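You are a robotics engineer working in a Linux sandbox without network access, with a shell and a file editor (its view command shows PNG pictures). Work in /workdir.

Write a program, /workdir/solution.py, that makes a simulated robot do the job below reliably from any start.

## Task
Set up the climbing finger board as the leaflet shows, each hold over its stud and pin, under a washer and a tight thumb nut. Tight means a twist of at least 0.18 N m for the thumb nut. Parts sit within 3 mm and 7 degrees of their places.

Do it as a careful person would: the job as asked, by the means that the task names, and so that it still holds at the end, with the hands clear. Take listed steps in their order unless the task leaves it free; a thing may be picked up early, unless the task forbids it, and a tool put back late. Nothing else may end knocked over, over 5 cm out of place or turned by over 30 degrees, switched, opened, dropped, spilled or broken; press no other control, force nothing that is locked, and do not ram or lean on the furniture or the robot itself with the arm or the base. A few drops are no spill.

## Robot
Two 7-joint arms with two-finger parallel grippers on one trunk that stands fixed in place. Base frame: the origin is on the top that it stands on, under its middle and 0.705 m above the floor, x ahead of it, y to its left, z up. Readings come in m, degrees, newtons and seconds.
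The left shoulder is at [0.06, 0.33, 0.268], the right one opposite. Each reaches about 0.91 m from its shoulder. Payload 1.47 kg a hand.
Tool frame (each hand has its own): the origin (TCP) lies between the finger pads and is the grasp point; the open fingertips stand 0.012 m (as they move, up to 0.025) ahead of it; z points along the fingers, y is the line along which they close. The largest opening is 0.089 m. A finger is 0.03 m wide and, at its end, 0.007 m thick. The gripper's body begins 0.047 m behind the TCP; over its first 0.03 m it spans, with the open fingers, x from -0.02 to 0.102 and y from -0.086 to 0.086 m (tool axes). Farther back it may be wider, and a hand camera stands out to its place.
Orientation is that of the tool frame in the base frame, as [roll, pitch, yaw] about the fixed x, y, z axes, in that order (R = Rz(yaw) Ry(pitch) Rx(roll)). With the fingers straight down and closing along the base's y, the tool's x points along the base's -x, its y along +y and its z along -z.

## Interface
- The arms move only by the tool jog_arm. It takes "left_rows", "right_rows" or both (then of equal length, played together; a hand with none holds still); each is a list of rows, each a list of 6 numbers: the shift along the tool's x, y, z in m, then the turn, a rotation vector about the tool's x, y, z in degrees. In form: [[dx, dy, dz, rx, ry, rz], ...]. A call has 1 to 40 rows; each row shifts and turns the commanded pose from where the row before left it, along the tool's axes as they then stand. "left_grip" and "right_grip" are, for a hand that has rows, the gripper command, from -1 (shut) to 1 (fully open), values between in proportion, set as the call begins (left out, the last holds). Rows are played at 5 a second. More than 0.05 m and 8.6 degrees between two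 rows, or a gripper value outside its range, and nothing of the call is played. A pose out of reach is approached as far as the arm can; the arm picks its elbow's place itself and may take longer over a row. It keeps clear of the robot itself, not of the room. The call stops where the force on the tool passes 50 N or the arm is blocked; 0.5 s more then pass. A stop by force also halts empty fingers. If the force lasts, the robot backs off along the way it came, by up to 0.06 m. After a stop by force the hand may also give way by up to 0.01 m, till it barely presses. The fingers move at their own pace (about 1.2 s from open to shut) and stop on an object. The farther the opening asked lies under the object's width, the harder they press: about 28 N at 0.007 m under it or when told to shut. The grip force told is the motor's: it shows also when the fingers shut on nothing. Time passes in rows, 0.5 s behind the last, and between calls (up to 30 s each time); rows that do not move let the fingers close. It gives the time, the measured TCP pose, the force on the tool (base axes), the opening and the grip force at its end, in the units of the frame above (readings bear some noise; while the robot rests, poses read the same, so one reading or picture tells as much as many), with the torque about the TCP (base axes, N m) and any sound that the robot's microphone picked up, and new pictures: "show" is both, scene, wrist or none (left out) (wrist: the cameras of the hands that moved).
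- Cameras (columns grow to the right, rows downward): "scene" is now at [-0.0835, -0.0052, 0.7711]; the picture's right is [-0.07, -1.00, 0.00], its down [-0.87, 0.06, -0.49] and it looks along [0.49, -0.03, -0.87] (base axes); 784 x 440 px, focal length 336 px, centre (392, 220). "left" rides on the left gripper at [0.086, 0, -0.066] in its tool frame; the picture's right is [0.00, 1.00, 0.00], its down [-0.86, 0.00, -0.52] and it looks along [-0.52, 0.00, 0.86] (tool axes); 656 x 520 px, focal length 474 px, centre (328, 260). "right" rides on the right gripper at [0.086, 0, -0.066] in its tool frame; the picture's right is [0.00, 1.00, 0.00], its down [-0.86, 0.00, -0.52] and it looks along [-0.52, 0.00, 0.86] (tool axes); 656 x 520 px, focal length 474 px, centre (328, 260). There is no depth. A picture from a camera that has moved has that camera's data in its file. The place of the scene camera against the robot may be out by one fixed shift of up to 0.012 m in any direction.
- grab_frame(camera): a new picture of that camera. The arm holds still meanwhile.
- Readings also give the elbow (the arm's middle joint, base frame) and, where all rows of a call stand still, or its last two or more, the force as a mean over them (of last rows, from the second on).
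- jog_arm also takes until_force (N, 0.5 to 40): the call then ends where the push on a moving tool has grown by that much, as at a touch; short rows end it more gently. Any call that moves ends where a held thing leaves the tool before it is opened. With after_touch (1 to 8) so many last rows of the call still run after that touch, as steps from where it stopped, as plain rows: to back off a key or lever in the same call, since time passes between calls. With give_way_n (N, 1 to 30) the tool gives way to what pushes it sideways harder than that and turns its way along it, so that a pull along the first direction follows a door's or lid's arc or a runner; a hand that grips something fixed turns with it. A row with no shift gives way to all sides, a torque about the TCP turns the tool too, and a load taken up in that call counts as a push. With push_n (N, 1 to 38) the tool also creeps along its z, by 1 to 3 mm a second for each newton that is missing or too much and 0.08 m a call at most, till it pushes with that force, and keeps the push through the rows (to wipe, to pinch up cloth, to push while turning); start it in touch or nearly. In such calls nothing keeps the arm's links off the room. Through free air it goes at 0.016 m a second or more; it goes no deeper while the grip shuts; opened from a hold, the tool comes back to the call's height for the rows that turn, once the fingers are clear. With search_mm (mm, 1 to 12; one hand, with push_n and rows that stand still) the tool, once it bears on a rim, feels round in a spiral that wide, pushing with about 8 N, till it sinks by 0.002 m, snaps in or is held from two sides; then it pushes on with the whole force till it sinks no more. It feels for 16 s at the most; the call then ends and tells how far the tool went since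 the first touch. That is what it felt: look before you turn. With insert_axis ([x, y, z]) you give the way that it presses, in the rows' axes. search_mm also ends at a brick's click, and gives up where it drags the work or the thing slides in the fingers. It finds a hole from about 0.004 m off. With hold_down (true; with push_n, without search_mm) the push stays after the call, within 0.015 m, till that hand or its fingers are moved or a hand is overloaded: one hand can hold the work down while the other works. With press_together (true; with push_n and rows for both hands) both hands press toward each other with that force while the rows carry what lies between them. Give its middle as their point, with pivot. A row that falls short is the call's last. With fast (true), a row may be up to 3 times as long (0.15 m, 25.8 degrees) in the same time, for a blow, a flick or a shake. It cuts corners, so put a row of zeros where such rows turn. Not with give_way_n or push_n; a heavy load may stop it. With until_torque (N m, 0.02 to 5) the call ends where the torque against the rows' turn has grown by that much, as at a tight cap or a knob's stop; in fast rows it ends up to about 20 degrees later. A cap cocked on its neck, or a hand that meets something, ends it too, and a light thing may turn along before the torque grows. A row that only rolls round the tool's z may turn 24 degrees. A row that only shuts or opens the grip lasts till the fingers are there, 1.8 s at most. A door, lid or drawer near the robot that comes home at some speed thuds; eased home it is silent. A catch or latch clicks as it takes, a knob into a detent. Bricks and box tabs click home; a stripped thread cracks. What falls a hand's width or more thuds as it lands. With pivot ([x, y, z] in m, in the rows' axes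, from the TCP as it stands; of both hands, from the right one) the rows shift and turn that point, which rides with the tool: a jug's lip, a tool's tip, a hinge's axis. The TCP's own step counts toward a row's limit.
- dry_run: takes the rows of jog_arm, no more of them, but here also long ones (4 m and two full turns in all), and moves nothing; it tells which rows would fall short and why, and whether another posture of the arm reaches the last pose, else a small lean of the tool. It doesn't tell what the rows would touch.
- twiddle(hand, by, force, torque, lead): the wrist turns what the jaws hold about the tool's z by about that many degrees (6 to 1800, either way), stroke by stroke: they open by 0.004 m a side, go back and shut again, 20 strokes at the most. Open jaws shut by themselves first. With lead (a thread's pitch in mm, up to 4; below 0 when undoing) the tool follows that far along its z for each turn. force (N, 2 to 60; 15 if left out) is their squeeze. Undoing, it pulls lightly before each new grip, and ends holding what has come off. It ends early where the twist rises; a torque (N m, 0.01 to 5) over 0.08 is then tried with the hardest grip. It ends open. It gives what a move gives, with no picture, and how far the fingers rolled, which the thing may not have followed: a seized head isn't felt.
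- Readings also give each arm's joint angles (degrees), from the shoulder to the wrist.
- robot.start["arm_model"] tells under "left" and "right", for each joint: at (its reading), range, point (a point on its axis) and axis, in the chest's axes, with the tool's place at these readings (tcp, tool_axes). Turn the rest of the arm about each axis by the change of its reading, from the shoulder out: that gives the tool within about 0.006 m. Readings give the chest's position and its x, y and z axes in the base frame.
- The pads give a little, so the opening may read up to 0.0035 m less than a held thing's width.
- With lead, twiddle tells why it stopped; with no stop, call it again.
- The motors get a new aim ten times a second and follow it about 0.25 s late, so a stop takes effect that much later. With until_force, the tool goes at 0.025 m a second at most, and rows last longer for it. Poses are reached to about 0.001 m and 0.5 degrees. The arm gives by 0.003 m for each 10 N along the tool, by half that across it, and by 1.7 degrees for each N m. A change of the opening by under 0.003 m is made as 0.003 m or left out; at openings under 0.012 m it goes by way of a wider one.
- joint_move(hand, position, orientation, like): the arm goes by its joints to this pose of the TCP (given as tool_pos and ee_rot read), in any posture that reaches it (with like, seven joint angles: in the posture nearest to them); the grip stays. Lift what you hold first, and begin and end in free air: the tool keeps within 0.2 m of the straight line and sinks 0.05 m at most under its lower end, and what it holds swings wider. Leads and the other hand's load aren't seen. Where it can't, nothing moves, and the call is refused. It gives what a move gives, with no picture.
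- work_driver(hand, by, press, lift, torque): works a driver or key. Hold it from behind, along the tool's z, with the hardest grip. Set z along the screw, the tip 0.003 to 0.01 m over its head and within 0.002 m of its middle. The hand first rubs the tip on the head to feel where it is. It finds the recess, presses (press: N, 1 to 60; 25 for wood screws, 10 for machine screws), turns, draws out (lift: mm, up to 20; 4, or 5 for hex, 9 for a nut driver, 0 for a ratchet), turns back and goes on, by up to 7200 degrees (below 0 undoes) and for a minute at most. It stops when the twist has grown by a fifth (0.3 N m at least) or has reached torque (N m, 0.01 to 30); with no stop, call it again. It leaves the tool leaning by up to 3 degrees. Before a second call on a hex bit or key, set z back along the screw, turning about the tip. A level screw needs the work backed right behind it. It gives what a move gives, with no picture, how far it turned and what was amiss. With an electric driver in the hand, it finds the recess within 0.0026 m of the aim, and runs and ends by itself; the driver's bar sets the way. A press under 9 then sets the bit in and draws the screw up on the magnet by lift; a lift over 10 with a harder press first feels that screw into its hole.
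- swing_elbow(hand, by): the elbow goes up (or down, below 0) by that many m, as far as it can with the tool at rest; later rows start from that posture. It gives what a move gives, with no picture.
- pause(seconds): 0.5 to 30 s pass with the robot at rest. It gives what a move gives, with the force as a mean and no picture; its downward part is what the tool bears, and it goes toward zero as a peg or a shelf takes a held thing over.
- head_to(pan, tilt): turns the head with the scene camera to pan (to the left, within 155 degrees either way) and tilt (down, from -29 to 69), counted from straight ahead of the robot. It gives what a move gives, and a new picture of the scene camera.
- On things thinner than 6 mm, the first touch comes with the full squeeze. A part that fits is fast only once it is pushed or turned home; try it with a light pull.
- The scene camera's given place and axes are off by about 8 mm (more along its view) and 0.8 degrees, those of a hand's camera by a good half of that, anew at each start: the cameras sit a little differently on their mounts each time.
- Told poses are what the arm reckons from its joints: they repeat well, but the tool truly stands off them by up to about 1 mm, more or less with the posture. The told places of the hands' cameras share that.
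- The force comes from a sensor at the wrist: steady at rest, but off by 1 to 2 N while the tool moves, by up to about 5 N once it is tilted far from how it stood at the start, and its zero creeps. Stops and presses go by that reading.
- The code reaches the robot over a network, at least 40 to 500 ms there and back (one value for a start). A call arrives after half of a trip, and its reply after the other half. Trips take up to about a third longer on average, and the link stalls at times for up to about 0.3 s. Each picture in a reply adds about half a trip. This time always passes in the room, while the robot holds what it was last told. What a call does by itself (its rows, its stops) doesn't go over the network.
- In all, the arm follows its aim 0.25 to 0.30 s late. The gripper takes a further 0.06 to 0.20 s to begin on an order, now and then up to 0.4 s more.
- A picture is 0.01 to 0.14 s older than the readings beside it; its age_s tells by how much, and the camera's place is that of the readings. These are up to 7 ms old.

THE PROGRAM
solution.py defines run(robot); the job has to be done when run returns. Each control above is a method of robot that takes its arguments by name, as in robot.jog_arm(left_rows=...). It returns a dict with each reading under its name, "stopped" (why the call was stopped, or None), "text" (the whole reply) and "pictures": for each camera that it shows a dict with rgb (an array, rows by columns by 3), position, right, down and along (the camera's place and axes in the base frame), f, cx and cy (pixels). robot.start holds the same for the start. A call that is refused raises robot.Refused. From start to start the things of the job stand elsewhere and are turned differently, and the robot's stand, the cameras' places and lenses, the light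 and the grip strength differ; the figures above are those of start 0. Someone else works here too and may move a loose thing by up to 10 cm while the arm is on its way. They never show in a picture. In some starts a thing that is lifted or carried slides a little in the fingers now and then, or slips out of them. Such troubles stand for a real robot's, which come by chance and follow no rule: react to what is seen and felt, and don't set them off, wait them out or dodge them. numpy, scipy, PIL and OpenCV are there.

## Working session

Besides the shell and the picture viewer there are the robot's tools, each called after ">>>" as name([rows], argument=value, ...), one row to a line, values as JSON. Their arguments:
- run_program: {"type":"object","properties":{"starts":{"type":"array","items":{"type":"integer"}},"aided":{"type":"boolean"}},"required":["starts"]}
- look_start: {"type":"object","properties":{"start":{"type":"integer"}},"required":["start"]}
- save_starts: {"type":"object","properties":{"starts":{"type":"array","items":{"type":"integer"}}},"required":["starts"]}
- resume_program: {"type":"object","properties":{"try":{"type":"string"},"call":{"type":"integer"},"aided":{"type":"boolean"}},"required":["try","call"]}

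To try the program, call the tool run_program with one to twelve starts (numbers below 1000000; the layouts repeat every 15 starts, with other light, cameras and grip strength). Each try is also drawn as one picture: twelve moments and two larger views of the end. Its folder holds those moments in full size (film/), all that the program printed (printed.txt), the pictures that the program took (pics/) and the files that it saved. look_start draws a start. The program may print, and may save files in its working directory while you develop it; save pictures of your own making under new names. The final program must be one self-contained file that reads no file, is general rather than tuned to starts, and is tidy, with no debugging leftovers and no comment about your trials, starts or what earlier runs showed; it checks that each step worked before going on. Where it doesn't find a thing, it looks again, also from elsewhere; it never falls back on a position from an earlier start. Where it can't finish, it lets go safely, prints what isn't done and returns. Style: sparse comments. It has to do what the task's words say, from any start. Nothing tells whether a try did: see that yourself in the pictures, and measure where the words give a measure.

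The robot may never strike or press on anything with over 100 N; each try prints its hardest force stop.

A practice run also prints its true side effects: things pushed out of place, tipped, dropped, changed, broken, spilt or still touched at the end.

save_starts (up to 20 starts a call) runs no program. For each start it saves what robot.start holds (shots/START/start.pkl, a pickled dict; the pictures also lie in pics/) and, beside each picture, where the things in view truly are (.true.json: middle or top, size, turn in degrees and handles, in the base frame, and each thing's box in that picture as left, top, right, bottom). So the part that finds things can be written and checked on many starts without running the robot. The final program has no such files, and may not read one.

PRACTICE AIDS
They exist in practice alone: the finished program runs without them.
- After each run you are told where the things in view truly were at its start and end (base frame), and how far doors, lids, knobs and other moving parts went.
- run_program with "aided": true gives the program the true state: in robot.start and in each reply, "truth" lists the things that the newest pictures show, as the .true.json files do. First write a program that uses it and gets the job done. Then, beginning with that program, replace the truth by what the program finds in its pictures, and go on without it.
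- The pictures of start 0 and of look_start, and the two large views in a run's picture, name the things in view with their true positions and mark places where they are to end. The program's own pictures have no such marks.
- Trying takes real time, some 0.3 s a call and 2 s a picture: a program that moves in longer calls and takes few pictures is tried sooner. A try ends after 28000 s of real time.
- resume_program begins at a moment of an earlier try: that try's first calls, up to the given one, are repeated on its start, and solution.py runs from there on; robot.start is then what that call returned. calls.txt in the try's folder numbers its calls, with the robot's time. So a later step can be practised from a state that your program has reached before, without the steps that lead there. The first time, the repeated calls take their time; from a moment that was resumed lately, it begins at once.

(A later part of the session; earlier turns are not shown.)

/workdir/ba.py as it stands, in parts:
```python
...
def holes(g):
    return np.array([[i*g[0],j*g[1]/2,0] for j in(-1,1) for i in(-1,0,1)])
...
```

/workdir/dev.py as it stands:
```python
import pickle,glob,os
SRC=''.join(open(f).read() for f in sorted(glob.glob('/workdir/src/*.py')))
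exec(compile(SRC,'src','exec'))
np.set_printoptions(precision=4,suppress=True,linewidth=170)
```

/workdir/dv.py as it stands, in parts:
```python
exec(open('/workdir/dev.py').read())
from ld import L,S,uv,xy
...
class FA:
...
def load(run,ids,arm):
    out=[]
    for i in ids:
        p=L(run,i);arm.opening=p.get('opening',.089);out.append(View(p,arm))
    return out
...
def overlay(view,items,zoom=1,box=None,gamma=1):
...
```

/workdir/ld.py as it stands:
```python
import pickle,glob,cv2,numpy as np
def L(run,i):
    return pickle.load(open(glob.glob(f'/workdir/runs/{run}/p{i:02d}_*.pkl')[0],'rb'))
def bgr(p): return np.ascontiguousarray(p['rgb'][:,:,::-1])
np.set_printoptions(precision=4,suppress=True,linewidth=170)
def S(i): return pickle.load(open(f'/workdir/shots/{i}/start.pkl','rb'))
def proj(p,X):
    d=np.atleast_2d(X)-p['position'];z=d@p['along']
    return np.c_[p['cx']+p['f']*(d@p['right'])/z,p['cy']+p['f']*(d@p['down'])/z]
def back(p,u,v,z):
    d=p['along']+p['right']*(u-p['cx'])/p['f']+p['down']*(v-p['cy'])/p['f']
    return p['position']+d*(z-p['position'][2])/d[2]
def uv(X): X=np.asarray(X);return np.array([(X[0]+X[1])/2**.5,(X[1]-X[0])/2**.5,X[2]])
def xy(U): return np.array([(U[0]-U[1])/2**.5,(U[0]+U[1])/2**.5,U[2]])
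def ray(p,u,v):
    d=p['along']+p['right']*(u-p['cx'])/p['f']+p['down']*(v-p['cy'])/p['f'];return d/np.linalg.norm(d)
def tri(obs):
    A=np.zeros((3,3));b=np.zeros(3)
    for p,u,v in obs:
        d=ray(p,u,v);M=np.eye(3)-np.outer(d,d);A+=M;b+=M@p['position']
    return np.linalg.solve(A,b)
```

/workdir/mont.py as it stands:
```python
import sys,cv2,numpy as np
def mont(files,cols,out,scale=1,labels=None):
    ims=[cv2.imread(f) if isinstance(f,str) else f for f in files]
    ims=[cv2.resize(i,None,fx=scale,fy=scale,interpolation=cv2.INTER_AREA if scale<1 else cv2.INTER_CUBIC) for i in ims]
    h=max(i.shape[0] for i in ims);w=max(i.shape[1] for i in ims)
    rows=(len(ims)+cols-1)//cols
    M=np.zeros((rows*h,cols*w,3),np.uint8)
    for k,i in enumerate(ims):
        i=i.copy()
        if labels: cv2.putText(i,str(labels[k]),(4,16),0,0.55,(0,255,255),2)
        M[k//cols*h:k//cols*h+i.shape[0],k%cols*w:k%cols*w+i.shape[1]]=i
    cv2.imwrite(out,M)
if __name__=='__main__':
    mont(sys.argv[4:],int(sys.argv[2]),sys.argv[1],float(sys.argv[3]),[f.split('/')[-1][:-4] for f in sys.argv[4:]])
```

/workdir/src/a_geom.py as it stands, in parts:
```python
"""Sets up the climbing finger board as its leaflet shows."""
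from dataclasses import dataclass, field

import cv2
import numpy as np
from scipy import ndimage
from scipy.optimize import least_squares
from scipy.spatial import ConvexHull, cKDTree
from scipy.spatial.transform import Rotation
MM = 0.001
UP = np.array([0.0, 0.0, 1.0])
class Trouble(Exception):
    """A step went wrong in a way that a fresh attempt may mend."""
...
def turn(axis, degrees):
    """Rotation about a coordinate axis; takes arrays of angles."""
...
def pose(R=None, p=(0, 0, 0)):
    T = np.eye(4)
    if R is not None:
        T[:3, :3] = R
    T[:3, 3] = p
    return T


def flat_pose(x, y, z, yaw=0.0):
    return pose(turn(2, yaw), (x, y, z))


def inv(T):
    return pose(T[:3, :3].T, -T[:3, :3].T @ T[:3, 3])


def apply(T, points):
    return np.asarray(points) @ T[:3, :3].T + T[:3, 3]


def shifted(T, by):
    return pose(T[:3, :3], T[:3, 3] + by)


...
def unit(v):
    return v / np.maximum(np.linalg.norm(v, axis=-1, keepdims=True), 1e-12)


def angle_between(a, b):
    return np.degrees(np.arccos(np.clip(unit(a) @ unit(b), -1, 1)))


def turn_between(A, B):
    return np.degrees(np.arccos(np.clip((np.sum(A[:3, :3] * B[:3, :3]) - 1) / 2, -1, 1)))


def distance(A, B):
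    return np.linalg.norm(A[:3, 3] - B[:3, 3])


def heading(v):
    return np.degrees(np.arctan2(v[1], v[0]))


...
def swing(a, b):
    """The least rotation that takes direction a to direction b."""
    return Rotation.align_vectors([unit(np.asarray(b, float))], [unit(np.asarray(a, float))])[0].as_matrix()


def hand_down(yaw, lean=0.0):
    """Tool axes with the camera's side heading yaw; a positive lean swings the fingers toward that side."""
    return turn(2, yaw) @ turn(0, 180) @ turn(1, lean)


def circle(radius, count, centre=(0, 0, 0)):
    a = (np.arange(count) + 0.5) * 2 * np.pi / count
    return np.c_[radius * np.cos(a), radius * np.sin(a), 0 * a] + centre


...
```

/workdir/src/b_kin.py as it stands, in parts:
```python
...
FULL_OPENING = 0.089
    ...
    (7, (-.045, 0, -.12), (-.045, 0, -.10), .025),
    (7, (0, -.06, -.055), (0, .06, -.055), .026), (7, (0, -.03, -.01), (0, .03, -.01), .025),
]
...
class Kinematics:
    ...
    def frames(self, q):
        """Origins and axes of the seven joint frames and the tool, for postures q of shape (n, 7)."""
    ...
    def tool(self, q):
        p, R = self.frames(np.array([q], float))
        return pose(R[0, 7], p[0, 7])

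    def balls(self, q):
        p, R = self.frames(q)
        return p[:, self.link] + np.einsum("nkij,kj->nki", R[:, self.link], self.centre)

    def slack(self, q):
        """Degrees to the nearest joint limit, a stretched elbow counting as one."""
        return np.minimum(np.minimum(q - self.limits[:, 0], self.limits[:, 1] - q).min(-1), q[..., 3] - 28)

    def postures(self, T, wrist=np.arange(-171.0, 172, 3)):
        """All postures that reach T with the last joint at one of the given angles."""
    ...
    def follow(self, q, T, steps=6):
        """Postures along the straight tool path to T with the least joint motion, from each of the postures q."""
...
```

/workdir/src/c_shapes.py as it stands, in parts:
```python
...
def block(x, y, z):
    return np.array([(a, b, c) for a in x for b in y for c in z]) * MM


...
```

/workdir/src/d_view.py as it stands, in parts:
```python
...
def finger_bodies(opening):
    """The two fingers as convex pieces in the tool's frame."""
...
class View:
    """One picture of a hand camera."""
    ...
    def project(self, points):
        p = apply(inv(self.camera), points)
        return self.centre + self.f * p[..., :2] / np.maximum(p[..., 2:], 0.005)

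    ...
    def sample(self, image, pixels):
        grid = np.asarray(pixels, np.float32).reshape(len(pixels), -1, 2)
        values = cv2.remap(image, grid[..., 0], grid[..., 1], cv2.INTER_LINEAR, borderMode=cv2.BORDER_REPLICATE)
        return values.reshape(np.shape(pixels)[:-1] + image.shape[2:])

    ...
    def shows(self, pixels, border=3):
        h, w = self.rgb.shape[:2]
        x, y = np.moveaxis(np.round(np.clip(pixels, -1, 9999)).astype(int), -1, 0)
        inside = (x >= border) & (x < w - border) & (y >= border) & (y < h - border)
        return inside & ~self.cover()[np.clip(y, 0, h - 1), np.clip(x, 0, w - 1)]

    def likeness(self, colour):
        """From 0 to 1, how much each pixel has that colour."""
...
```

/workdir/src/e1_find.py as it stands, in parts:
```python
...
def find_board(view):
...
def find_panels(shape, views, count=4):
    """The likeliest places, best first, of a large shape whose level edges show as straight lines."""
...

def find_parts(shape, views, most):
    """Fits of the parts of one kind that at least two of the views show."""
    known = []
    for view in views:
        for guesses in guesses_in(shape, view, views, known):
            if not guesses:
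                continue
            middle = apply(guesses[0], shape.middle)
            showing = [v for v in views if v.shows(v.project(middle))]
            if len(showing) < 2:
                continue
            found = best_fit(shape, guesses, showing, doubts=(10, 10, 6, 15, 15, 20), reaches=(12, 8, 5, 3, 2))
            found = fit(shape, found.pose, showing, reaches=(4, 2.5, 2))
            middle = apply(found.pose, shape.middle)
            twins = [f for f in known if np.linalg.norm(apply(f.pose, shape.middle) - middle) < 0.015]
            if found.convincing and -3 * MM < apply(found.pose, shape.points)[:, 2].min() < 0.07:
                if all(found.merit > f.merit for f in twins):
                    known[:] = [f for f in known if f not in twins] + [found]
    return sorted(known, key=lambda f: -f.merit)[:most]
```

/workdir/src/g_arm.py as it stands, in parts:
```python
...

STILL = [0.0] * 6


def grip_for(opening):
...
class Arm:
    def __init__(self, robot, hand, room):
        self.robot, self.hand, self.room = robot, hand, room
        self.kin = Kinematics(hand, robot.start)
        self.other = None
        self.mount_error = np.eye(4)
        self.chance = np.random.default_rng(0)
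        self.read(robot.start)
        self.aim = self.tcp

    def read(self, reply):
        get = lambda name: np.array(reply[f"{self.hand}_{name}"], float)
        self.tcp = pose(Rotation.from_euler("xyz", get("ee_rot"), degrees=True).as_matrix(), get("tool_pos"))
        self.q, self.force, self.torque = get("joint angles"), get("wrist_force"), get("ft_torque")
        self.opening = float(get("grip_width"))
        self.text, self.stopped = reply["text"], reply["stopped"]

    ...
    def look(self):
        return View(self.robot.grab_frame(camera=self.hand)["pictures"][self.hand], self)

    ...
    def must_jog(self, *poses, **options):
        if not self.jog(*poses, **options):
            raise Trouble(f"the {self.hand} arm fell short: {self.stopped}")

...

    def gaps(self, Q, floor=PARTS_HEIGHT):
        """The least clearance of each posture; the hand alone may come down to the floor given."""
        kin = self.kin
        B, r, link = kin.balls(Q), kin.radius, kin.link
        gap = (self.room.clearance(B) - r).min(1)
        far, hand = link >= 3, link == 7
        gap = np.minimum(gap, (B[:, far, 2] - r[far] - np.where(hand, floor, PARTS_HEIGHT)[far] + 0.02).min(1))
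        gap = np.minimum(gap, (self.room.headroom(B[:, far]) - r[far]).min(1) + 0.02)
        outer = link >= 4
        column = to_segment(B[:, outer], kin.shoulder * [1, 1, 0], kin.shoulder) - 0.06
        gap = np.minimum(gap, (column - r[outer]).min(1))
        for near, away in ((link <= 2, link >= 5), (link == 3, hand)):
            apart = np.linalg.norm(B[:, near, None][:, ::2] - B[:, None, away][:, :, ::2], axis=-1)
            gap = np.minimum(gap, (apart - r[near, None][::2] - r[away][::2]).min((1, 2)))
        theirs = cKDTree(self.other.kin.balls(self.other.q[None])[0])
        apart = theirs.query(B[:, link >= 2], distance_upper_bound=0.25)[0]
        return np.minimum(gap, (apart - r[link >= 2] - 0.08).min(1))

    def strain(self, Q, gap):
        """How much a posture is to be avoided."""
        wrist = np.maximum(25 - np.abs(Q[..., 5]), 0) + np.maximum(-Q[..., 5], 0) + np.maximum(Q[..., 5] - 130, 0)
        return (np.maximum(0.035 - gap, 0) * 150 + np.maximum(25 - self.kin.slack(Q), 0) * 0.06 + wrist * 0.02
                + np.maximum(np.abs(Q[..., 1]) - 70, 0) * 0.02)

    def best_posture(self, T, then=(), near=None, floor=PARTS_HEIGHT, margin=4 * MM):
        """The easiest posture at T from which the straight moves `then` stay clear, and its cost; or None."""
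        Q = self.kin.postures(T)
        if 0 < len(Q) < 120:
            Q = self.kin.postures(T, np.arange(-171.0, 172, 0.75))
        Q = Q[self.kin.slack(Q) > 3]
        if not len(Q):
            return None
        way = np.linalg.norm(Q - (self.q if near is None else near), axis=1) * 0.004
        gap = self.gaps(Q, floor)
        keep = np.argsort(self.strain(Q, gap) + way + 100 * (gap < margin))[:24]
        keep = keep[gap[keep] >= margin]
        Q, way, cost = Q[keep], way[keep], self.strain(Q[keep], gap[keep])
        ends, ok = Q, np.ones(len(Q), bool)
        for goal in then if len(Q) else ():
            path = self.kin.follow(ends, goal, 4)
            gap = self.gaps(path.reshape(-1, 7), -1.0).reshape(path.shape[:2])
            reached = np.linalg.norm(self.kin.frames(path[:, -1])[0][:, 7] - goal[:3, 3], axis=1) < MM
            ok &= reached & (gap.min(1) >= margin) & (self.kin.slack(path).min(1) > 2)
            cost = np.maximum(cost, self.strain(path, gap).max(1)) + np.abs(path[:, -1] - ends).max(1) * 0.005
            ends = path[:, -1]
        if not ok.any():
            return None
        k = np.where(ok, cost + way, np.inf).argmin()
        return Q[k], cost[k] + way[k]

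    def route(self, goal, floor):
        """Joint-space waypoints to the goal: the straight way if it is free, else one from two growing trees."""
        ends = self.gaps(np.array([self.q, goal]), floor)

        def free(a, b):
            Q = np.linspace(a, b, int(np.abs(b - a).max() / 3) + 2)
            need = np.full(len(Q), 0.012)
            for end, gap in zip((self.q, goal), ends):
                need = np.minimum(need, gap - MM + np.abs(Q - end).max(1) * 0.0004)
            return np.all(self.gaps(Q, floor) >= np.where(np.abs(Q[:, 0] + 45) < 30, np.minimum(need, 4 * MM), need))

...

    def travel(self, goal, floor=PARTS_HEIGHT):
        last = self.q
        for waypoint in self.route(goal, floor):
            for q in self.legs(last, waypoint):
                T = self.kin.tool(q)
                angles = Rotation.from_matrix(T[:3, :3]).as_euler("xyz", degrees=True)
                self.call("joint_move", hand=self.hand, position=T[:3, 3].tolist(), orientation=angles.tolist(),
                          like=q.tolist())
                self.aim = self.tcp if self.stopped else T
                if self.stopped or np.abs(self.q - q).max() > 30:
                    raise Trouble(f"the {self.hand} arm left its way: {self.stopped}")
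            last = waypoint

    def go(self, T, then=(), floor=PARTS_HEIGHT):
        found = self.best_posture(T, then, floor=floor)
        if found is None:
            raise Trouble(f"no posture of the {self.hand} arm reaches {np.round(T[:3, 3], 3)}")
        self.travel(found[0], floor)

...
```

```bash
cd /workdir && cat > src/f_room.py <<'EOF'
# ---------------------------------------------------------------- obstacles

LEAFLET_SIDE = np.array([[0.0, 0.0], [0.148, 0.265], [0.193, 0.0]])    # foot, top edge and heel
LEAFLET_HALF_WIDTH = 0.213
MAST = [((0, 0, 0), (0, 0, .07), .05), ((-.05, 0, .115), (.05, 0, .115), .035),
        ((0, 0, .11), (-.16, 0, .74), .03), ((-.16, 0, .78), (-.08, 0, .78), .11)]
CLUTTER_HEIGHT = 0.23
PARTS_HEIGHT = 0.085
COMPASS = turn(2, np.arange(0, 360, 22.5))[:, :2, 0]


def to_segment(points, a, b):
    t = np.clip((points - a) @ (b - a) / ((b - a) @ (b - a)), 0, 1)
    return np.linalg.norm(points - a - t[..., None] * (b - a), axis=-1)


class Solid:
    """A prism around a shape."""

    def __init__(self, shape, T):
        self.back = inv(T)
        self.walls = (shape.points[:, :2] @ COMPASS.T).max(0)
        self.low, self.high = shape.points[:, 2].min(), shape.height
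        points = apply(T, shape.points)
        self.box = points.min(0) - 0.005, points.max(0) + 0.005

    def beside(self, points):
        return (apply(self.back, points)[..., :2] @ COMPASS.T - self.walls).max(-1)

    def gap(self, points):
        z, side = points @ self.back[2, :3] + self.back[2, 3], self.beside(points)
        cap = np.maximum(z - self.high, self.low - z)
        return np.hypot(np.maximum(side, 0), np.maximum(cap, 0)) + np.minimum(np.maximum(side, cap), 0)


class Part:
    def __init__(self, shape, T):
        self.shape, self.placed, self.doubted = shape, False, False
        self.move(T)

    def move(self, T):
        self.pose, self.solid, self.middle = T, Solid(self.shape, T), apply(T, self.shape.middle)


class Room:
    """What is known of the bench. Until the leaflet is found, nothing under its height counts as free."""

    def __init__(self):
        self.leaflet = None
        self.slabs, self.posts, self.parts = [], [], []

    def add_slab(self, shape, T):
        self.slabs.append(Solid(shape, T))
        self.posts += [Solid(post, T) for post in shape.posts]

    def clearance(self, points):
        """Distance to the camera mast and the leaflet's stand."""
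        gap = np.min([to_segment(points, np.array(a), np.array(b)) - r for a, b, r in MAST], 0)
        if self.leaflet is not None:
            p = apply(inv(self.leaflet), points)
            foot, top, heel = LEAFLET_SIDE
            side = np.minimum(to_segment(p[..., 1:], foot, top), to_segment(p[..., 1:], top, heel))
            side = np.where(p[..., 2] < np.interp(p[..., 1], *LEAFLET_SIDE.T), 0, side)
            gap = np.minimum(gap, np.hypot(side, np.maximum(np.abs(p[..., 0]) - LEAFLET_HALF_WIDTH, 0)))
        return gap

    def headroom(self, points):
        """Distance to the unknown things that may stand away from the board, the mat and the tray."""
        if self.leaflet is None:
            return points[..., 2] - LEAFLET_SIDE[1, 1]
        gap = points[..., 2] - CLUTTER_HEIGHT
        low = gap < 0.08
        inside = 0.14 - np.min([slab.beside(points[low]) for slab in self.slabs], 0)
        gap[low] = np.hypot(np.maximum(inside, 0), np.maximum(gap[low], 0))
        return gap

    def gap(self, points, solids, horizon):
        """Distance to the nearest of the solids, up to the horizon."""
        flat = points.reshape(-1, 3)
        gap, low, high = np.full(len(flat), horizon), flat.min(0) - horizon, flat.max(0) + horizon
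        for solid in solids:
            if (solid.box[0] < high).all() and (solid.box[1] > low).all():
                near = ((flat > solid.box[0] - horizon) & (flat < solid.box[1] + horizon)).all(1)
                gap[near] = np.minimum(gap[near], solid.gap(flat[near]))
        return gap.reshape(points.shape[:-1])

    def things(self, but=None):
        return self.posts + [part.solid for part in self.parts if part is not but]

    def hand_gaps(self, T, openings, but):
        """How far the hand stays from the surfaces under it and from the things around it."""
        points = apply(T, np.vstack([finger_points(round(w, 3)) for w in openings] + [BODY_POINTS]))
        low = points[points[:, 2] < 0.1]
        tall = self.clearance(points[::3]).min() - 2 * MM
        if not len(low):
            return 0.02, tall
        return (min(low[:, 2].min(), self.gap(low, self.slabs, 0.01).min()),
                min(tall, self.gap(low, self.things(but), 0.01).min()))


def lattice(corners, spacing):
    """Points on the faces of a six-sided body, whose eight corners are given as by block."""
    c = corners.reshape(2, 2, 2, 3)
    counts = [int(np.linalg.norm(np.diff(c, axis=k), axis=-1).max() / spacing) + 2 for k in range(3)]
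    a, b, d = (np.linspace((1, 0), (0, 1), n) for n in counts)
    shell = np.ones(counts, bool)
    shell[1:-1, 1:-1, 1:-1] = False
    return np.einsum("ai,bj,dk,ijkn->abdn", a, b, d, c)[shell]


@lru_cache(None)
def finger_points(opening):
    return np.vstack([lattice(piece, 0.0045 if k % 4 < 2 else 0.009) for k, piece in enumerate(finger_bodies(opening))])


BODY_POINTS = np.vstack([lattice(piece, 0.011) for piece in (
    np.vstack([block((-22, 26), (-53, 53), (-45,)), block((-40, 38), (-50, 50), (-150,))]),
    block((-59, -30), (-17, 17), (-123, -79)),
    np.vstack([block((20, 35), (-6, 6), (-125,)), block((72, 92), (-6, 6), (-88,))]),
    block((-17, 17), (-16, 16), (-17, 17)) @ turn(1, CAMERA_TILT) + (0.092, 0, -0.078))])


EOF
python3 - <<'EOF'
s=open('/workdir/src/a_geom.py').read()
s=s.replace("from dataclasses import dataclass, field\n","from dataclasses import dataclass, field\nfrom functools import lru_cache\n").replace("from scipy.optimize import least_squares\n","")
s=s.replace('''    return Rotation.align_vectors([unit(np.asarray(b, float))], [unit(np.asarray(a, float))])[0].as_matrix()''','''    axis = np.cross(a, b) + (1e-12, 0, 0)
    return cv2.Rodrigues(axis / np.linalg.norm(axis) * np.radians(angle_between(a, b)))[0]''')
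open('/workdir/src/a_geom.py','w').write(s)
s=open('/workdir/dev.py').read()
open('/workdir/dev.py','w').write(s+"from scipy.optimize import least_squares\n")

s=open('/workdir/src/b_kin.py').read()
s=s.replace("(7, (0, -.06, -.055), (0, .06, -.055), .026), (7, (0, -.03, -.01), (0, .03, -.01), .025),",
"(7, (0, -.062, -.058), (0, .062, -.058), .026), (7, (0, -.042, .002), (0, .042, .002), .023),")
open('/workdir/src/b_kin.py','w').write(s)

s=open('/workdir/src/g_arm.py').read()
s=s.replace("        self.mount_error = np.eye(4)\n","        self.mount, self.calibrated, self.board = MOUNT, False, None\n        self.load, self.grip = None, None    # the part in the fingers and its pose in the tool's frame\n")
a=s.index("    def gaps(");b=s.index("    def strain(")
s=s[:a]+'''    def gaps(self, Q, low=False):
        """The least clearance of each posture. The arm stays above all parts, unless it is to work low."""
        kin, room = self.kin, self.room
        B, r, link = kin.balls(Q), kin.radius, kin.link
        far, hand = link >= 3, link == 7
        if low:
            arm = far & ~hand
            near = np.minimum(B[:, arm, 2], room.gap(B[:, arm], room.slabs + room.things(self.load), 0.09))
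            gap = np.minimum((near - r[arm]).min(1), (room.clearance(B[:, ~hand]) - r[~hand]).min(1))
        else:
            arm, lowest = far, (B[:, far, 2] - r[far]).min(1)
            if self.load:
                p, R = kin.frames(Q)
                lowest = np.minimum(lowest, p[:, 7, 2] + (R[:, 7, 2] @ apply(self.grip, self.load.shape.points).T).min(1))
            gap = np.minimum(0.012 + 3 * (lowest - PARTS_HEIGHT), (room.clearance(B) - r).min(1))
        gap = np.minimum(gap, (room.headroom(B[:, arm]) - r[arm]).min(1) + 0.02)
        outer = link >= 4
        column = to_segment(B[:, outer], kin.shoulder * [1, 1, 0], kin.shoulder) - 0.055
        gap = np.minimum(gap, (column - r[outer]).min(1))
        for near, away in ((link <= 2, link >= 5), (link == 3, hand)):
            apart = np.linalg.norm(B[:, near, None][:, ::2] - B[:, None, away][:, :, ::2], axis=-1)
            gap = np.minimum(gap, (apart - r[near, None][::2] - r[away][::2]).min((1, 2)))
        theirs = cKDTree(self.other.kin.balls(self.other.q[None])[0])
        apart = theirs.query(B[:, link >= 2], distance_upper_bound=0.25)[0]
        return np.minimum(gap, (apart - r[link >= 2] - 0.08).min(1))

'''+s[b:]
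a=s.index("    def best_posture(");b=s.index("    def route(")
s=s[:a]+'''    def trace(self, Q, goals, low=True, steps=4):
        """Where straight moves through the goals lead from each of the postures, and the worst strain on the way."""
        cost = np.zeros(len(Q))
        for goal in goals:
            path = self.kin.follow(Q, goal, steps)
            gap = self.gaps(path.reshape(-1, 7), low).reshape(path.shape[:2])
            reached = np.linalg.norm(self.kin.frames(path[:, -1])[0][:, 7] - goal[:3, 3], axis=1) < MM
            ok = reached & (gap.min(1) >= MARGIN) & (self.kin.slack(path).min(1) > 2)
            strain = self.strain(path, gap).max(1) + np.abs(np.diff(path, axis=1)).max((1, 2)) * 0.01
            cost = np.maximum(cost, np.where(ok, strain, np.inf))
            Q = path[:, -1]
        return Q, cost

    def best_posture(self, T, then=(), near=None):
        """The easiest posture at T from which the straight moves `then` stay clear, and its cost."""
        Q = self.kin.postures(T)
        if 0 < len(Q) < 120:
            Q = self.kin.postures(T, np.arange(-171.0, 172, 0.75))
        Q = Q[self.kin.slack(Q) > 3]
        if not len(Q):
            return None, np.inf
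        way = np.linalg.norm(Q - (self.q if near is None else near), axis=1) * 0.004
        gap = self.gaps(Q)
        cost = np.where(gap < MARGIN, np.inf, self.strain(Q, gap))
        keep = np.argsort(cost + way)[:24]
        if then and np.isfinite(cost[keep[0]]):
            cost[keep] = np.maximum(cost[keep], self.trace(Q[keep], then)[1])
        k = keep[(cost + way)[keep].argmin()]
        return Q[k], cost[k] + way[k]

'''+s[b:]
s=s.replace("def route(self, goal, floor):","def route(self, goal):").replace("self.gaps(np.array([self.q, goal]), floor)","self.gaps(np.array([self.q, goal]))").replace("self.gaps(Q, floor) >=","self.gaps(Q) >=").replace("def travel(self, goal, floor=PARTS_HEIGHT):","def travel(self, goal):").replace("self.route(goal, floor)","self.route(goal)")
s=s.replace("STILL = [0.0] * 6\n","STILL = [0.0] * 6\nMARGIN = 4 * MM\n")
a=s.index("    def go(")
s=s[:a]+'''    def go(self, T, then=()):
        """Goes to T above the parts, straight if that leaves the arm well placed for the moves `then`."""
        q, cost = self.best_posture(T, then)
        path = self.kin.follow(self.q[None], T, 16)[0]
        gap = self.gaps(path)
        smooth = np.abs(np.diff(path, axis=0)).max() < 14 and self.kin.slack(path).min() > 20
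        if smooth and gap.min() > min(gap[0], gap[-1], 0.02) - MM and gap[-1] >= MARGIN:
            strain = max(self.strain(path[-1], gap[-1]), self.trace(path[-1:], then)[1][0])
            if strain < cost + 0.2 and distance(self.kin.tool(path[-1]), T) < MM:
                return self.must_jog(T, step=0.025 if self.load else 0.045)
        if not np.isfinite(cost):
            raise Trouble(f"no posture of the {self.hand} arm reaches {np.round(T[:3, 3], 3)}")
        self.travel(q)

    def raised(self, T, load=None, grip=None):
        """T lifted until the hand, and a part in it, are above all other parts."""
        hand = self.kin.link == 7
        lowest = (apply(T, self.kin.centre[hand])[:, 2] - self.kin.radius[hand]).min()
        if load:
            lowest = min(lowest, apply(T @ grip, load.shape.points)[:, 2].min())
        return shifted(T, UP * max(PARTS_HEIGHT + 0.008 - lowest, 0))

    def rise(self):
        T = self.raised(self.aim, self.load, self.grip)
        if distance(T, self.aim) > MM:
            self.must_jog(T, step=0.02)

    def viewpoint(self, target, reach, bearing, slant, roll):
        """Tool pose from which the camera, `slant` off the plumb line toward the bearing, looks at the target."""
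        sight = swing(UP, turn(2, bearing) @ turn(1, slant) @ UP) @ hand_down(roll)
        camera = pose(sight @ turn(2, 90) @ turn(0, -7), target - reach * sight[:, 2])
        return camera @ inv(self.mount)

    def observe(self, target, reach, stations, rolls=range(0, 360, 30)):
        """A picture of the target from the easiest of the stations (bearing, slant), or None."""
        options = [self.viewpoint(target, reach, *station, roll) for station in stations for roll in rolls]
        options.sort(key=lambda T: turn_between(T, self.tcp) + 300 * distance(T, self.tcp))
        best, least, found = None, np.inf, 0
        for T in options:
            cost = self.best_posture(T)[1]
            found += np.isfinite(cost)
            if cost < least:
                best, least = T, cost
            if least < 0.5 or found >= 6 and least < 2.5:
                break
        if best is None:
            return None
        self.go(best)
        return self.look()

    def park(self):
        """Out of the other arm's way, high over the side of the bench."""
        side = np.sign(self.kin.shoulder[1])
        place = self.kin.shoulder + (0.36, 0.18 * side, 0.1)
        if np.linalg.norm(self.tcp[:3, 3] - place) > 0.02:
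            self.rise()
            yaw = heading(self.tcp[:, 0])
            self.go(min((pose(hand_down(yaw + more), place) for more in (0, 60, -60, 120, -120, 180)),
                        key=lambda T: self.best_posture(T)[1]))


'''
open('/workdir/src/g_arm.py','w').write(s)
EOF
cat > src/h_survey.py <<'EOF'
# ---------------------------------------------------------------- getting to know the bench

STOCK = {**{shape: 1 for shape in [*RUNGS.values(), *HOLDS.values()]}, WASHER: 4, NUT: 4, PEG: 3}
PLAN_MIDDLE, PLAN_SCALE = (0.134, 0.0495), 0.314    # the panel "from above" on the leaflet's face
LEAFLET_FACE = pose(turn(0, np.degrees(np.arctan2(*LEAFLET_SIDE[1, ::-1]))))


def around(slant, first=0, count=8):
    return [(first + 360 * k / count, slant) for k in range(count)]


def read_plan(view, leaflet):
    """The steps as (shape, pose on the board) that the leaflet's last panel shows, or None."""
    face = leaflet @ LEAFLET_FACE @ flat_pose(*PLAN_MIDDLE, 0)
    shifts = np.array([(x, y, 0) for x in range(-6, 7) for y in range(-6, 7)]) * MM

    def sampled(image, points):
        drawn = np.array(points) * MM * PLAN_SCALE
        return view.sample(image, view.project(apply(face, drawn + shifts[:, None]))).mean(1)

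    holds = np.array([[sampled(view.likeness(colour), circle(19, 12, (x, y, 0))) for colour in HOLDS]
                      for x, y, _ in STUDS])
    pegs = np.array([sampled(view.likeness("purple"), circle(5, 4, (x, y, 0))) for x, y in PEG_HOLES])
    k = (holds.max(1).sum(0) + np.sort(pegs, 0)[-3:].sum(0)).argmax()
    holds, pegs = holds[..., k], pegs[..., k]
    colours = [list(HOLDS)[i] for i in holds.argmax(1)]
    if len(set(colours)) < 4 or holds.max(1).min() < 0.3 or np.sort(pegs)[-3] < np.sort(pegs)[-4] + 0.2:
        return None
    light = [sampled(view.smooth.mean(2), [(x, y, 0) for x in (-12, 0, 12)])[k] for y in DOWEL_ROWS]
    on_board = lambda x, y, z, yaw=0: flat_pose(x * MM, y * MM, z, yaw)
    washer_level = BOARD_TOP + HOLDS["red"].height
    return ([(shape, on_board(0, DOWEL_ROWS[i], BOARD_TOP)) for shape, i in zip(RUNGS.values(), np.argsort(light))]
            + [(HOLDS[colour], on_board(x, y, BOARD_TOP, yaw)) for colour, (x, y, yaw) in zip(colours, STUDS)]
            + [(WASHER, on_board(x, y, washer_level)) for x, y, _ in STUDS]
            + [(NUT, on_board(x, y, washer_level + WASHER.height)) for x, y, _ in STUDS]
            + [(PEG, on_board(*PEG_HOLES[i], PEG_SEAT)) for i in sorted(np.argsort(pegs)[-3:])])


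PEG_SEAT = 4 * MM


class Bench:
    """Finds the board, the leaflet and the parts, and keeps track of them."""

    def __init__(self, robot):
        self.room = Room()
        self.arms = [Arm(robot, hand, self.room) for hand in ("right", "left")]
        self.arms[0].other, self.arms[1].other = self.arms[::-1]
        self.steps = None

    def nearest_arm(self, point):
        return min(self.arms, key=lambda arm: np.linalg.norm(arm.kin.shoulder[:2] - point[:2]))

    def seek_board(self):
        for arm in self.arms:
            side = np.sign(arm.kin.shoulder[1])
            for x, y in ((0.42, 0.03), (0.42, 0.25), (0.62, 0.1), (0.25, 0.1), (0.45, -0.18), (0.62, 0.35)):
                view = arm.observe(np.array([x, y * side, 0]), 0.5, [(0, 0), (90 * side, 15), (180, 15)])
                board = find_board(view) if view else None
                if board is not None:
                    return arm, flat_pose(*board[:2, 3], 0, heading(board[:, 0]))
            arm.park()
        raise Trouble("the finger board was not found")

    def seek_leaflet(self, arm, board):
        """Looks across the board to each of its sides; returns the pictures and the leaflet's pose."""
        for side in (90, 0, 180, -90):
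            way, views = heading(board[:, 0]) + side, []
            target = board[:3, 3] + turn(2, way) @ (0.2, 0, 0.1)
            for slant, aside in ((35, 0), (25, -35), (25, 35)):
                views += filter(None, [arm.observe(target, 0.5, [(way + 180 + aside, slant)])])
                for found in find_panels(LEAFLET, views) if len(views) > 1 else ():
                    facing = apply(inv(found.pose), views[0].eye)[1] < 0
                    if found.score > 0.5 and facing:
                        return views, found.pose
        raise Trouble("the leaflet was not found")

    def calibrate(self, arm, board):
        """Finds the camera's true mount, and the board as this arm reckons it, from pictures of the peg holes."""
        target, yaw = apply(board, (0, -0.04, BOARD_TOP)), heading(board[:, 0])
        views = []
        for reach, bearing, slant, roll in ((0.26, 0, 0, -90), (0.22, -90, 35, -90), (0.22, 0, 35, 0), (0.24, 90, 20, 90),
                                            (0.22, 180, 35, 180), (0.24, -90, 20, 135), (0.24, 45, 25, -135),
                                            (0.24, 135, 25, -45), (0.3, 0, 0, 45)):
            stations = [(yaw + bearing + more, slant) for more in (0, 20, -20)]
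            views += filter(None, [arm.observe(target, reach, stations, [yaw + roll + more for more in (0, 20, -20)])])
            if len(views) >= 6:
                arm.mount = MOUNT
                starts = [T for T in map(find_board, views[:3]) if T is not None]
                start = flat_pose(*np.mean(starts, 0)[:2, 3], 0, heading(starts[0][:, 0])) if starts else board
                found = fit(BOARD, start, views, (8, 8, 0.7, 0.03, 0.03, 2), reaches=(22, 16, 10, 6, 4, 2.5, 2, 2),
                            calibrate=True)
                if found.holes > 0.8:
                    arm.board, arm.calibrated = found.pose, True
                    return
        raise Trouble(f"the {arm.hand} camera could not be calibrated")

    def read_leaflet(self, arm):
        leaflet = self.room.leaflet
        target = apply(leaflet @ LEAFLET_FACE, (*PLAN_MIDDLE, 0))
        facing = heading(-leaflet[:, 1])
        for reach, aside, slant in ((0.26, 0, 45), (0.22, -25, 40), (0.3, 25, 40), (0.2, 0, 35)):
            view = arm.observe(target, reach, [(facing + aside + more, slant) for more in (0, -15, 15)])
            self.steps = view and read_plan(view, leaflet)
            if self.steps:
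                return
        raise Trouble("the leaflet could not be read")

    def survey(self):
        for arm in self.arms:
            arm.must_jog(shifted(arm.aim, UP * max(0.36 - arm.tcp[2, 3], 0)), opening=FULL_OPENING)
        self.arms[1].park()
        first, board = self.seek_board()
        self.room.add_slab(BOARD, board)
        views, self.room.leaflet = self.seek_leaflet(first, board)
        for arm in (first, first.other):
            arm.other.park()
            self.calibrate(arm, board)
            if arm is first:
                self.room.slabs, self.room.posts = [], []
                self.room.add_slab(BOARD, arm.board)
                self.room.leaflet = fit(LEAFLET, self.room.leaflet, views, (8, 8, 0.5, 0.1, 0.1, 2)).pose
                self.read_leaflet(arm)
            self.survey_side(arm)

    def survey_side(self, arm):
        """Looks over the bench at the end of the board that is nearer to this arm."""
        side = np.sign(apply(inv(arm.board), arm.kin.shoulder - arm.other.kin.shoulder + arm.board[:3, 3])[0])
        yaw, views = heading(arm.board[:, 0]), []
        for x, y, bearing in ((0.17, -0.1, -90), (0.17, 0.1, -45), (0.36, 0.1, 90), (0.36, -0.13, 180), (0.32, -0.02, 0)):
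            target = apply(arm.board, (side * x, y, 0))
            stations = [(yaw + 90 - side * (90 - bearing) + more, 15) for more in (0, 40, -40)]
            view = arm.observe(target, 0.38, stations) or arm.observe(target, 0.38, around(30))
            views += filter(None, [view])
        for found in find_panels(MAT, views)[:1]:
            trays = [fit(TRAY, found.pose @ flat_pose(0, 0, 0, turned), views, (3, 3, 1, 0.1, 0.1, 1), reaches=(3, 2))
                     for turned in (0, 180)]
            tray = max(trays, key=lambda f: f.holes)
            if found.score > 0.4:
                self.room.add_slab(*((TRAY, tray.pose) if tray.holes > 0.4 else (MAT, found.pose)))
        self.refresh(views)

    def refresh(self, views, shapes=STOCK):
        """Updates the parts from new pictures. One that is not where it was stays on the list until it turns up."""
        for shape in shapes:
            parts = [part for part in self.room.parts if part.shape is shape and part is not views[0].arm.load]
            for part in parts:
                showing = [view for view in views if view.shows(view.project(part.middle), 25)]
                if showing and not part.placed:
                    found = fit(shape, part.pose, showing, (2, 2, 1, 2, 2, 3), reaches=(6, 3, 2))
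                    part.doubted = not found.convincing
            sure = [part for part in parts if not part.doubted]
            if len(sure) < STOCK[shape]:
                for found in find_parts(shape, views, [part.pose for part in sure])[:STOCK[shape] - len(sure)]:
                    new = Part(shape, found.pose)
                    doubted = sorted((np.linalg.norm(p.middle - new.middle), k) for k, p in enumerate(self.room.parts)
                                     if p.shape is shape and p.doubted)
                    crowded = sum(p.shape is shape for p in self.room.parts) >= STOCK[shape]
                    if doubted and (crowded or doubted[0][0] < 0.11):
                        self.room.parts[doubted[0][1]].move(new.pose)
                        self.room.parts[doubted[0][1]].doubted = False
                    elif not crowded:
                        self.room.parts.append(new)


EOF
python3 - <<'EOF'
s=open('/workdir/src/e1_find.py').read()
s=s.replace('''def find_parts(shape, views, most):
    """Fits of the parts of one kind that at least two of the views show."""
    known = []
''','''def find_parts(shape, views, others=()):
    """Fits, best first, of the parts of one kind that at least two views show, besides those at the other poses."""
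    known = [Fit(T, 9, 1, 1) for T in others]
''').replace("return sorted(known, key=lambda f: -f.merit)[:most]","return sorted(known[len(others):], key=lambda f: -f.merit)")
open('/workdir/src/e1_find.py','w').write(s)
EOF
cat > hook.py <<'EOF'
# development hooks: log calls, save pictures and state
import time as _t
_LOG=open('log.txt','w',buffering=1);_N=[0];_T0=_t.process_time();_CALLS=[0]
def note(*a): print(f'[{_CALLS[0]} p{_N[0]} c{_t.process_time()-_T0:.0f}]',*a,file=_LOG)
def show(T): return 'p%s rpy%s'%(np.round(T[:3,3]*1e3,1),np.round(Rotation.from_matrix(T[:3,:3]).as_euler('xyz',degrees=True),1))
TRUTH={}
def _look(self):
    r=self.robot.grab_frame(camera=self.hand);p=r['pictures'][self.hand];_CALLS[0]+=1
    d=dict(p,opening=self.opening,hand=self.hand,mount=self.mount,board=self.board,q=self.q,truth=r.get('truth'),load=self.load and self.load.shape.name,grip=self.grip)
    d['rgb']=cv2.imencode('.png',p['rgb'])[1]
    pickle.dump(d,open(f'p{_N[0]:03d}.pkl','wb'));v=View(p,self);v.n=_N[0];_N[0]+=1
    TRUTH['now']=r.get('truth');return v
Arm.look=_look
_call=Arm.call
def call(self,control,**a):
    _CALLS[0]+=1
    try: _call(self,control,**a)
    except Trouble as e: note('REFUSED',e);raise
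    if self.stopped or 'leant' in self.text or control not in('jog_arm','joint_move') or 'heard' in self.text or 'sound' in self.text:
        note(self.hand,control,{k:v for k,v in a.items() if 'rows' not in k and k!='like'},'|',self.stopped,'|',' '.join(l for l in self.text.splitlines() if ':' not in l[:22] or l.startswith(('sound','heard','note')))[:400],'F',self.force,'z%.1f'%(self.tcp[2,3]*1e3))
Arm.call=call
def save_state(job,name='state.pkl'):
    r=job.room
    pickle.dump(dict(leaflet=r.leaflet,slabs=[s.__dict__ for s in r.slabs],posts=[s.__dict__ for s in r.posts],parts=[(p.shape.name,p.pose,p.placed) for p in r.parts],
      arms=[(a.mount,a.board,a.q) for a in job.arms],steps=[(s.name,T) for s,T in job.steps or []],calls=_CALLS[0]),open(name,'wb'))
def load_state(job,name):
    d=pickle.load(open(name,'rb'));r=job.room;by={s.name:s for s in STOCK}
    def sol(x): s=Solid.__new__(Solid);s.__dict__.update(x);return s
    r.leaflet=d['leaflet'];r.slabs=[sol(x) for x in d['slabs']];r.posts=[sol(x) for x in d['posts']];r.parts=[]
    for n,T,pl in d['parts']: p=Part(by[n],T);p.placed=pl;r.parts.append(p)
    for a,(m,b,q) in zip(job.arms,d['arms']): a.mount,a.board,a.calibrated=m,b,True
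    job.steps=[(by[n],T) for n,T in d['steps']];return d
EOF
cat > solution.py <<'EOF'
exec(open('/workdir/dev.py').read());exec(open('/workdir/hook.py').read())
def run(robot):
    job=Bench(robot)
    try: job.survey()
    except Trouble as e: print('TROUBLE',e)
    save_state(job)
    from collections import Counter
    print(Counter(p.shape.name.split()[-1] for p in job.room.parts),len(job.room.slabs),len(job.room.posts),_N[0],round(_t.process_time()-_T0))
EOF
```

```text
(no output)
```

>>> run_program(starts=[4])

```text
start 4: the program ran to its end; ended at 105 s after 54 calls; force stops 0; side effects: none; picture: runs/011_start4/film.png
truly, at the start (base frame, m): red climbing hold middle [0.253, -0.106, 0.02], turned 53.0 degrees; thick washer middle [0.683, 0.148, 0.018], turned 45.0 degrees; thick washer middle [0.724, 0.19, 0.018], turned 45.0 degrees; yellow climbing hold middle [0.166, -0.187, 0.02], turned 45.0 degrees; thick washer middle [0.765, 0.231, 0.018], turned 45.0 degrees; thick washer middle [0.806, 0.272, 0.018], turned 45.0 degrees; dark finger rung middle [0.175, -0.069, 0.019], turned 45.0 degrees; climbing peg middle [0.61, 0.274, 0.044], turned 11.0 degrees; climbing peg middle [0.701, 0.284, 0.044], turned 174.0 degrees; climbing peg middle [0.493, 0.33, 0.044], turned 44.0 degrees; thumb nut middle [0.798, 0.168, 0.014], turned -137.0 degrees; thumb nut middle [0.756, 0.143, 0.01], turned 69.0 degrees; thumb nut middle [0.605, 0.457, 0.017], turned 140.0 degrees; thumb nut middle [0.686, 0.214, 0.017], turned -48.0 degrees; finger board leaflet middle [0.239, 0.27, 0.133], turned 45.0 degrees; finger board middle [0.416, 0.093, 0.033], turned 45.0 degrees
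truly, at the end (base frame, m): red climbing hold middle [0.253, -0.106, 0.02], turned 53.0 degrees; thick washer middle [0.683, 0.148, 0.018], turned 45.0 degrees; blue climbing hold middle [0.239, -0.344, 0.02], turned 77.0 degrees; thick washer middle [0.724, 0.189, 0.018], turned 45.0 degrees; thick washer middle [0.765, 0.231, 0.018], turned 45.0 degrees; green climbing hold middle [0.319, -0.218, 0.02], turned -162.0 degrees; dark finger rung middle [0.175, -0.069, 0.019], turned 45.0 degrees; climbing peg middle [0.61, 0.274, 0.044], turned 11.0 degrees; climbing peg middle [0.701, 0.284, 0.044], turned 174.0 degrees; climbing peg middle [0.493, 0.33, 0.044], turned 44.0 degrees; thumb nut middle [0.798, 0.168, 0.014], turned -137.0 degrees; thumb nut middle [0.756, 0.143, 0.01], turned 69.0 degrees; thumb nut middle [0.605, 0.457, 0.017], turned 140.0 degrees; thumb nut middle [0.686, 0.214, 0.017], turned -48.0 degrees
TROUBLE joint_move was refused: it found no way there; nothing moved
Counter({'hold': 4, 'rung': 2, 'washer': 2}) 2 12 21 29
```

```bash
cd /workdir && cat runs/011_start4/log.txt; tail -4 runs/011_start4/calls.txt | cut -c1-400; cat >> dv.py <<'EOF'
def rp(run,i,arms=None):
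    p=pickle.load(open(glob.glob(f'/workdir/runs/{run}*/p{i:03d}.pkl')[0],'rb'));p['rgb']=cv2.imdecode(p['rgb'],1)
    a=FA() if arms is None else arms[p['hand']]
    if arms is None: a.mount=p['mount'];a.calibrated=not np.array_equal(p['mount'],MOUNT)
    a.opening=p['opening'];a.load=None;v=View(p,a);v.p=p;return v
def state(run,name='state.pkl'): return pickle.load(open(glob.glob(f'/workdir/runs/{run}*/{name}')[0],'rb'))
BY={s.name:s for s in STOCK}
def pics(run,ids,out='v/a.png',cols=5,scale=.5,items=None):
    ims=[]
    for i in ids:
        v=rp(run,i);ims.append(overlay(v,items) if items else v.rgb[:,:,::-1].copy())
    mont(ims,cols,out,scale,list(ids))
EOF
python3 -c "
from dv import *
s=state('011');print([(n,np.round(T[:3,3]*1e3)) for n,T,_ in s['parts']],show(s['leaflet']),[n for n,T in s['steps']],s['arms'][1][2],s['arms'][0][2])
pics('011',range(21),cols=7,scale=.38)
"
```

```text
[51 p21 c29] left joint_move {'hand': 'left', 'position': [-0.32792134265157696, 0.40902807134626185, 0.4589017519843507], 'orientation': [166.57587538207477, 31.034366854816707, 60.61212017812842]} | None | the left upper arm leant on something, up to 5 N F [ 0.  -0.2 -0.5] z457.6
[54 p21 c29] REFUSED joint_move was refused: it found no way there; nothing moved
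50 99.3 s joint_move
51 101.9 s joint_move
52 103.5 s joint_move
53 104.9 s joint_move
[('dark rung', array([176., -70.,   9.])), ('pale rung', array([ 262., -272.,    9.])), ('red hold', array([ 261., -113.,    9.])), ('blue hold', array([ 246., -346.,    9.])), ('yellow hold', array([ 172., -194.,    9.])), ('green hold', array([ 318., -214.,    9.])), ('washer', array([164., 110.,  12.])), ('washer', array([419.,  20.,  68.]))] p[309.32 198.82   2.8 ] rpy[-0.87  0.16 45.12] ['dark rung', 'pale rung', 'red hold', 'blue hold', 'yellow hold', 'green hold', 'washer', 'washer', 'washer', 'washer', 'thumb nut', 'thumb nut', 'thumb nut', 'thumb nut', 'peg', 'peg', 'peg'] [ -81.4   46.2 -144.9   74.6  -31.1  124.3  -85.8] [  43.4  -28.3  -52.9  107.6  -22.2   90.5 -130.9]
```

View /workdir/v/a.png

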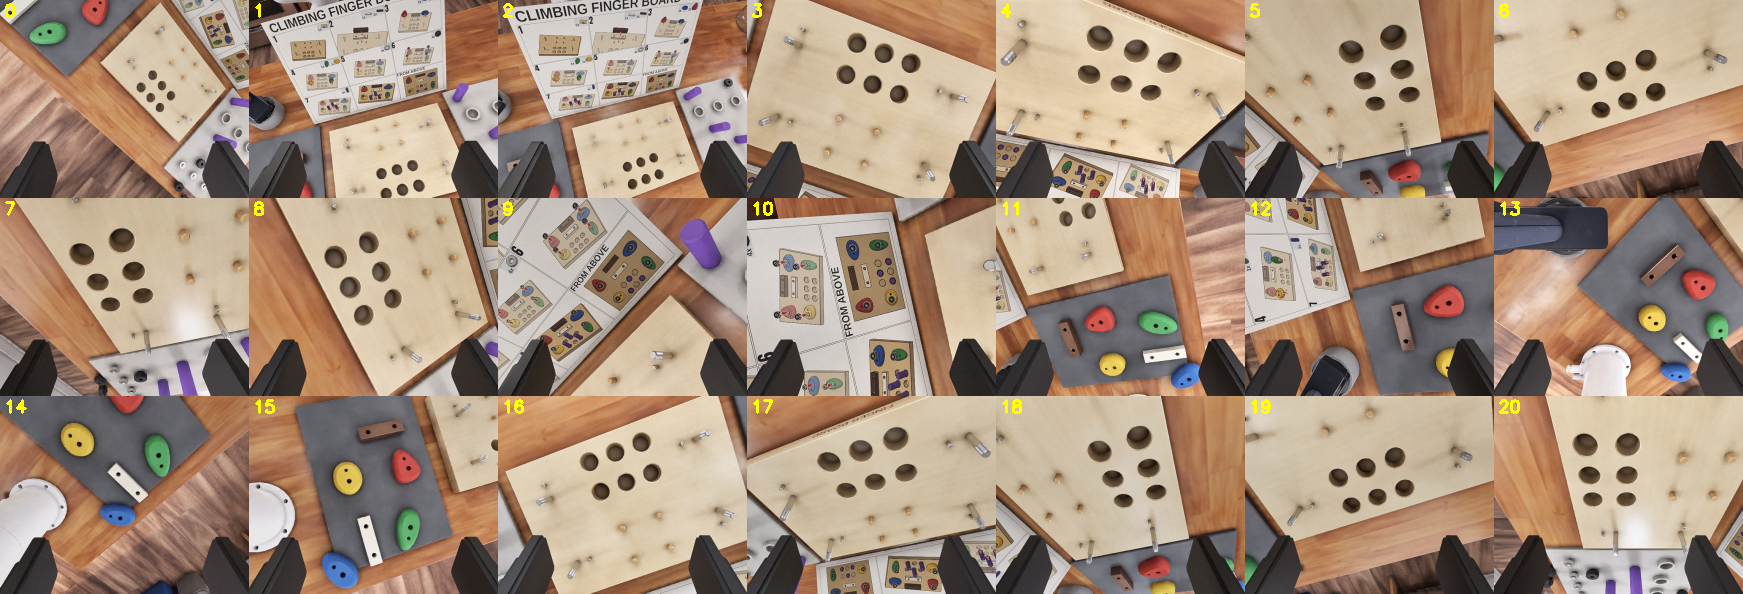

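```bash
cd /workdir && cat >> dv.py <<'EOF'
class FR:
    class Refused(Exception): pass
    def __init__(s,i=4): s.start=S(i)
def bench(run,name='state.pkl'):
    job=Bench(FR()) if 'Job' not in globals() else Job(FR());d=state(run,name);r=job.room
    def sol(x): s=Solid.__new__(Solid);s.__dict__.update(x);return s
    r.leaflet=d['leaflet'];r.slabs=[sol(x) for x in d['slabs']];r.posts=[sol(x) for x in d['posts']];r.parts=[]
    for n,T,pl in d['parts']: p=Part(BY[n],T);p.placed=pl;r.parts.append(p)
    for a,(m,b,q) in zip(job.arms,d['arms']):
        a.mount,a.board,a.calibrated,a.q=m,b,True,q;a.tcp=a.aim=a.kin.tool(q)
        if hasattr(a,'fence'): a.fence()
    job.steps=[(BY[n],T) for n,T in d['steps']];return job
EOF
python3 -c "
from dv import *
job=bench('011');a=job.arms[1];k=a.kin;print(k.limits.T)
j1=np.arange(-180,181,15)
print('    ',' '.join('%3d'%j for j in j1))
for j2 in (-80,-65,-50,-35,-20,0,20,40):
    Q=np.array([[j,j2,0,100,0,90,0] for j in j1],float);B=k.balls(Q)[:,k.link<=1]
    print('%4d'%j2,' '.join('%3d'%g for g in (job.room.clearance(B)-k.radius[k.link<=1]).min(1)*1e3))
"
```

```text
[[-175. -116. -175.   -3. -175.  -95. -175.]
 [ 175.  118.  175.  181.  175.  178.  175.]]
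     -180 -165 -150 -135 -120 -105 -90 -75 -60 -45 -30 -15   0  15  30  45  60  75  90 105 120 135 150 165 180
 -80 -19 -25 -24 -40 -48 -47 -49 -48 -41 -28  -8  14  24  36  50  66  66  66  66  66  66  66  24  -9 -19
 -65  15   7  -1 -16 -22 -29 -32 -32 -28 -19  -3  14  24  36  50  66  66  66  66  66  66  66  52  30  15
 -50  40  32  23   9  -3 -11 -15 -16 -14  -8   3  14  24  36  50  66  66  66  66  66  66  66  66  52  40
 -35  62  56  47  29  14   5   0  -2  -1   2   8  14  24  36  50  66  66  66  66  66  66  66  66  66  62
 -20  66  66  65  47  31  20  12   8   7   6   8  14  24  36  50  66  66  66  66  66  66  66  66  66  66
   0  66  66  66  66  50  36  24  14   8   6   8  14  24  36  50  66  66  66  66  66  66  66  66  66  66
  20  66  66  66  66  50  36  24  14   8   6   7   8  12  20  31  47  65  66  66  66  66  66  66  66  66
  40  66  66  66  66  50  36  24  14   7   0  -5  -6  -5   0   8  23  40  48  55  64  66  66  66  66  66
```

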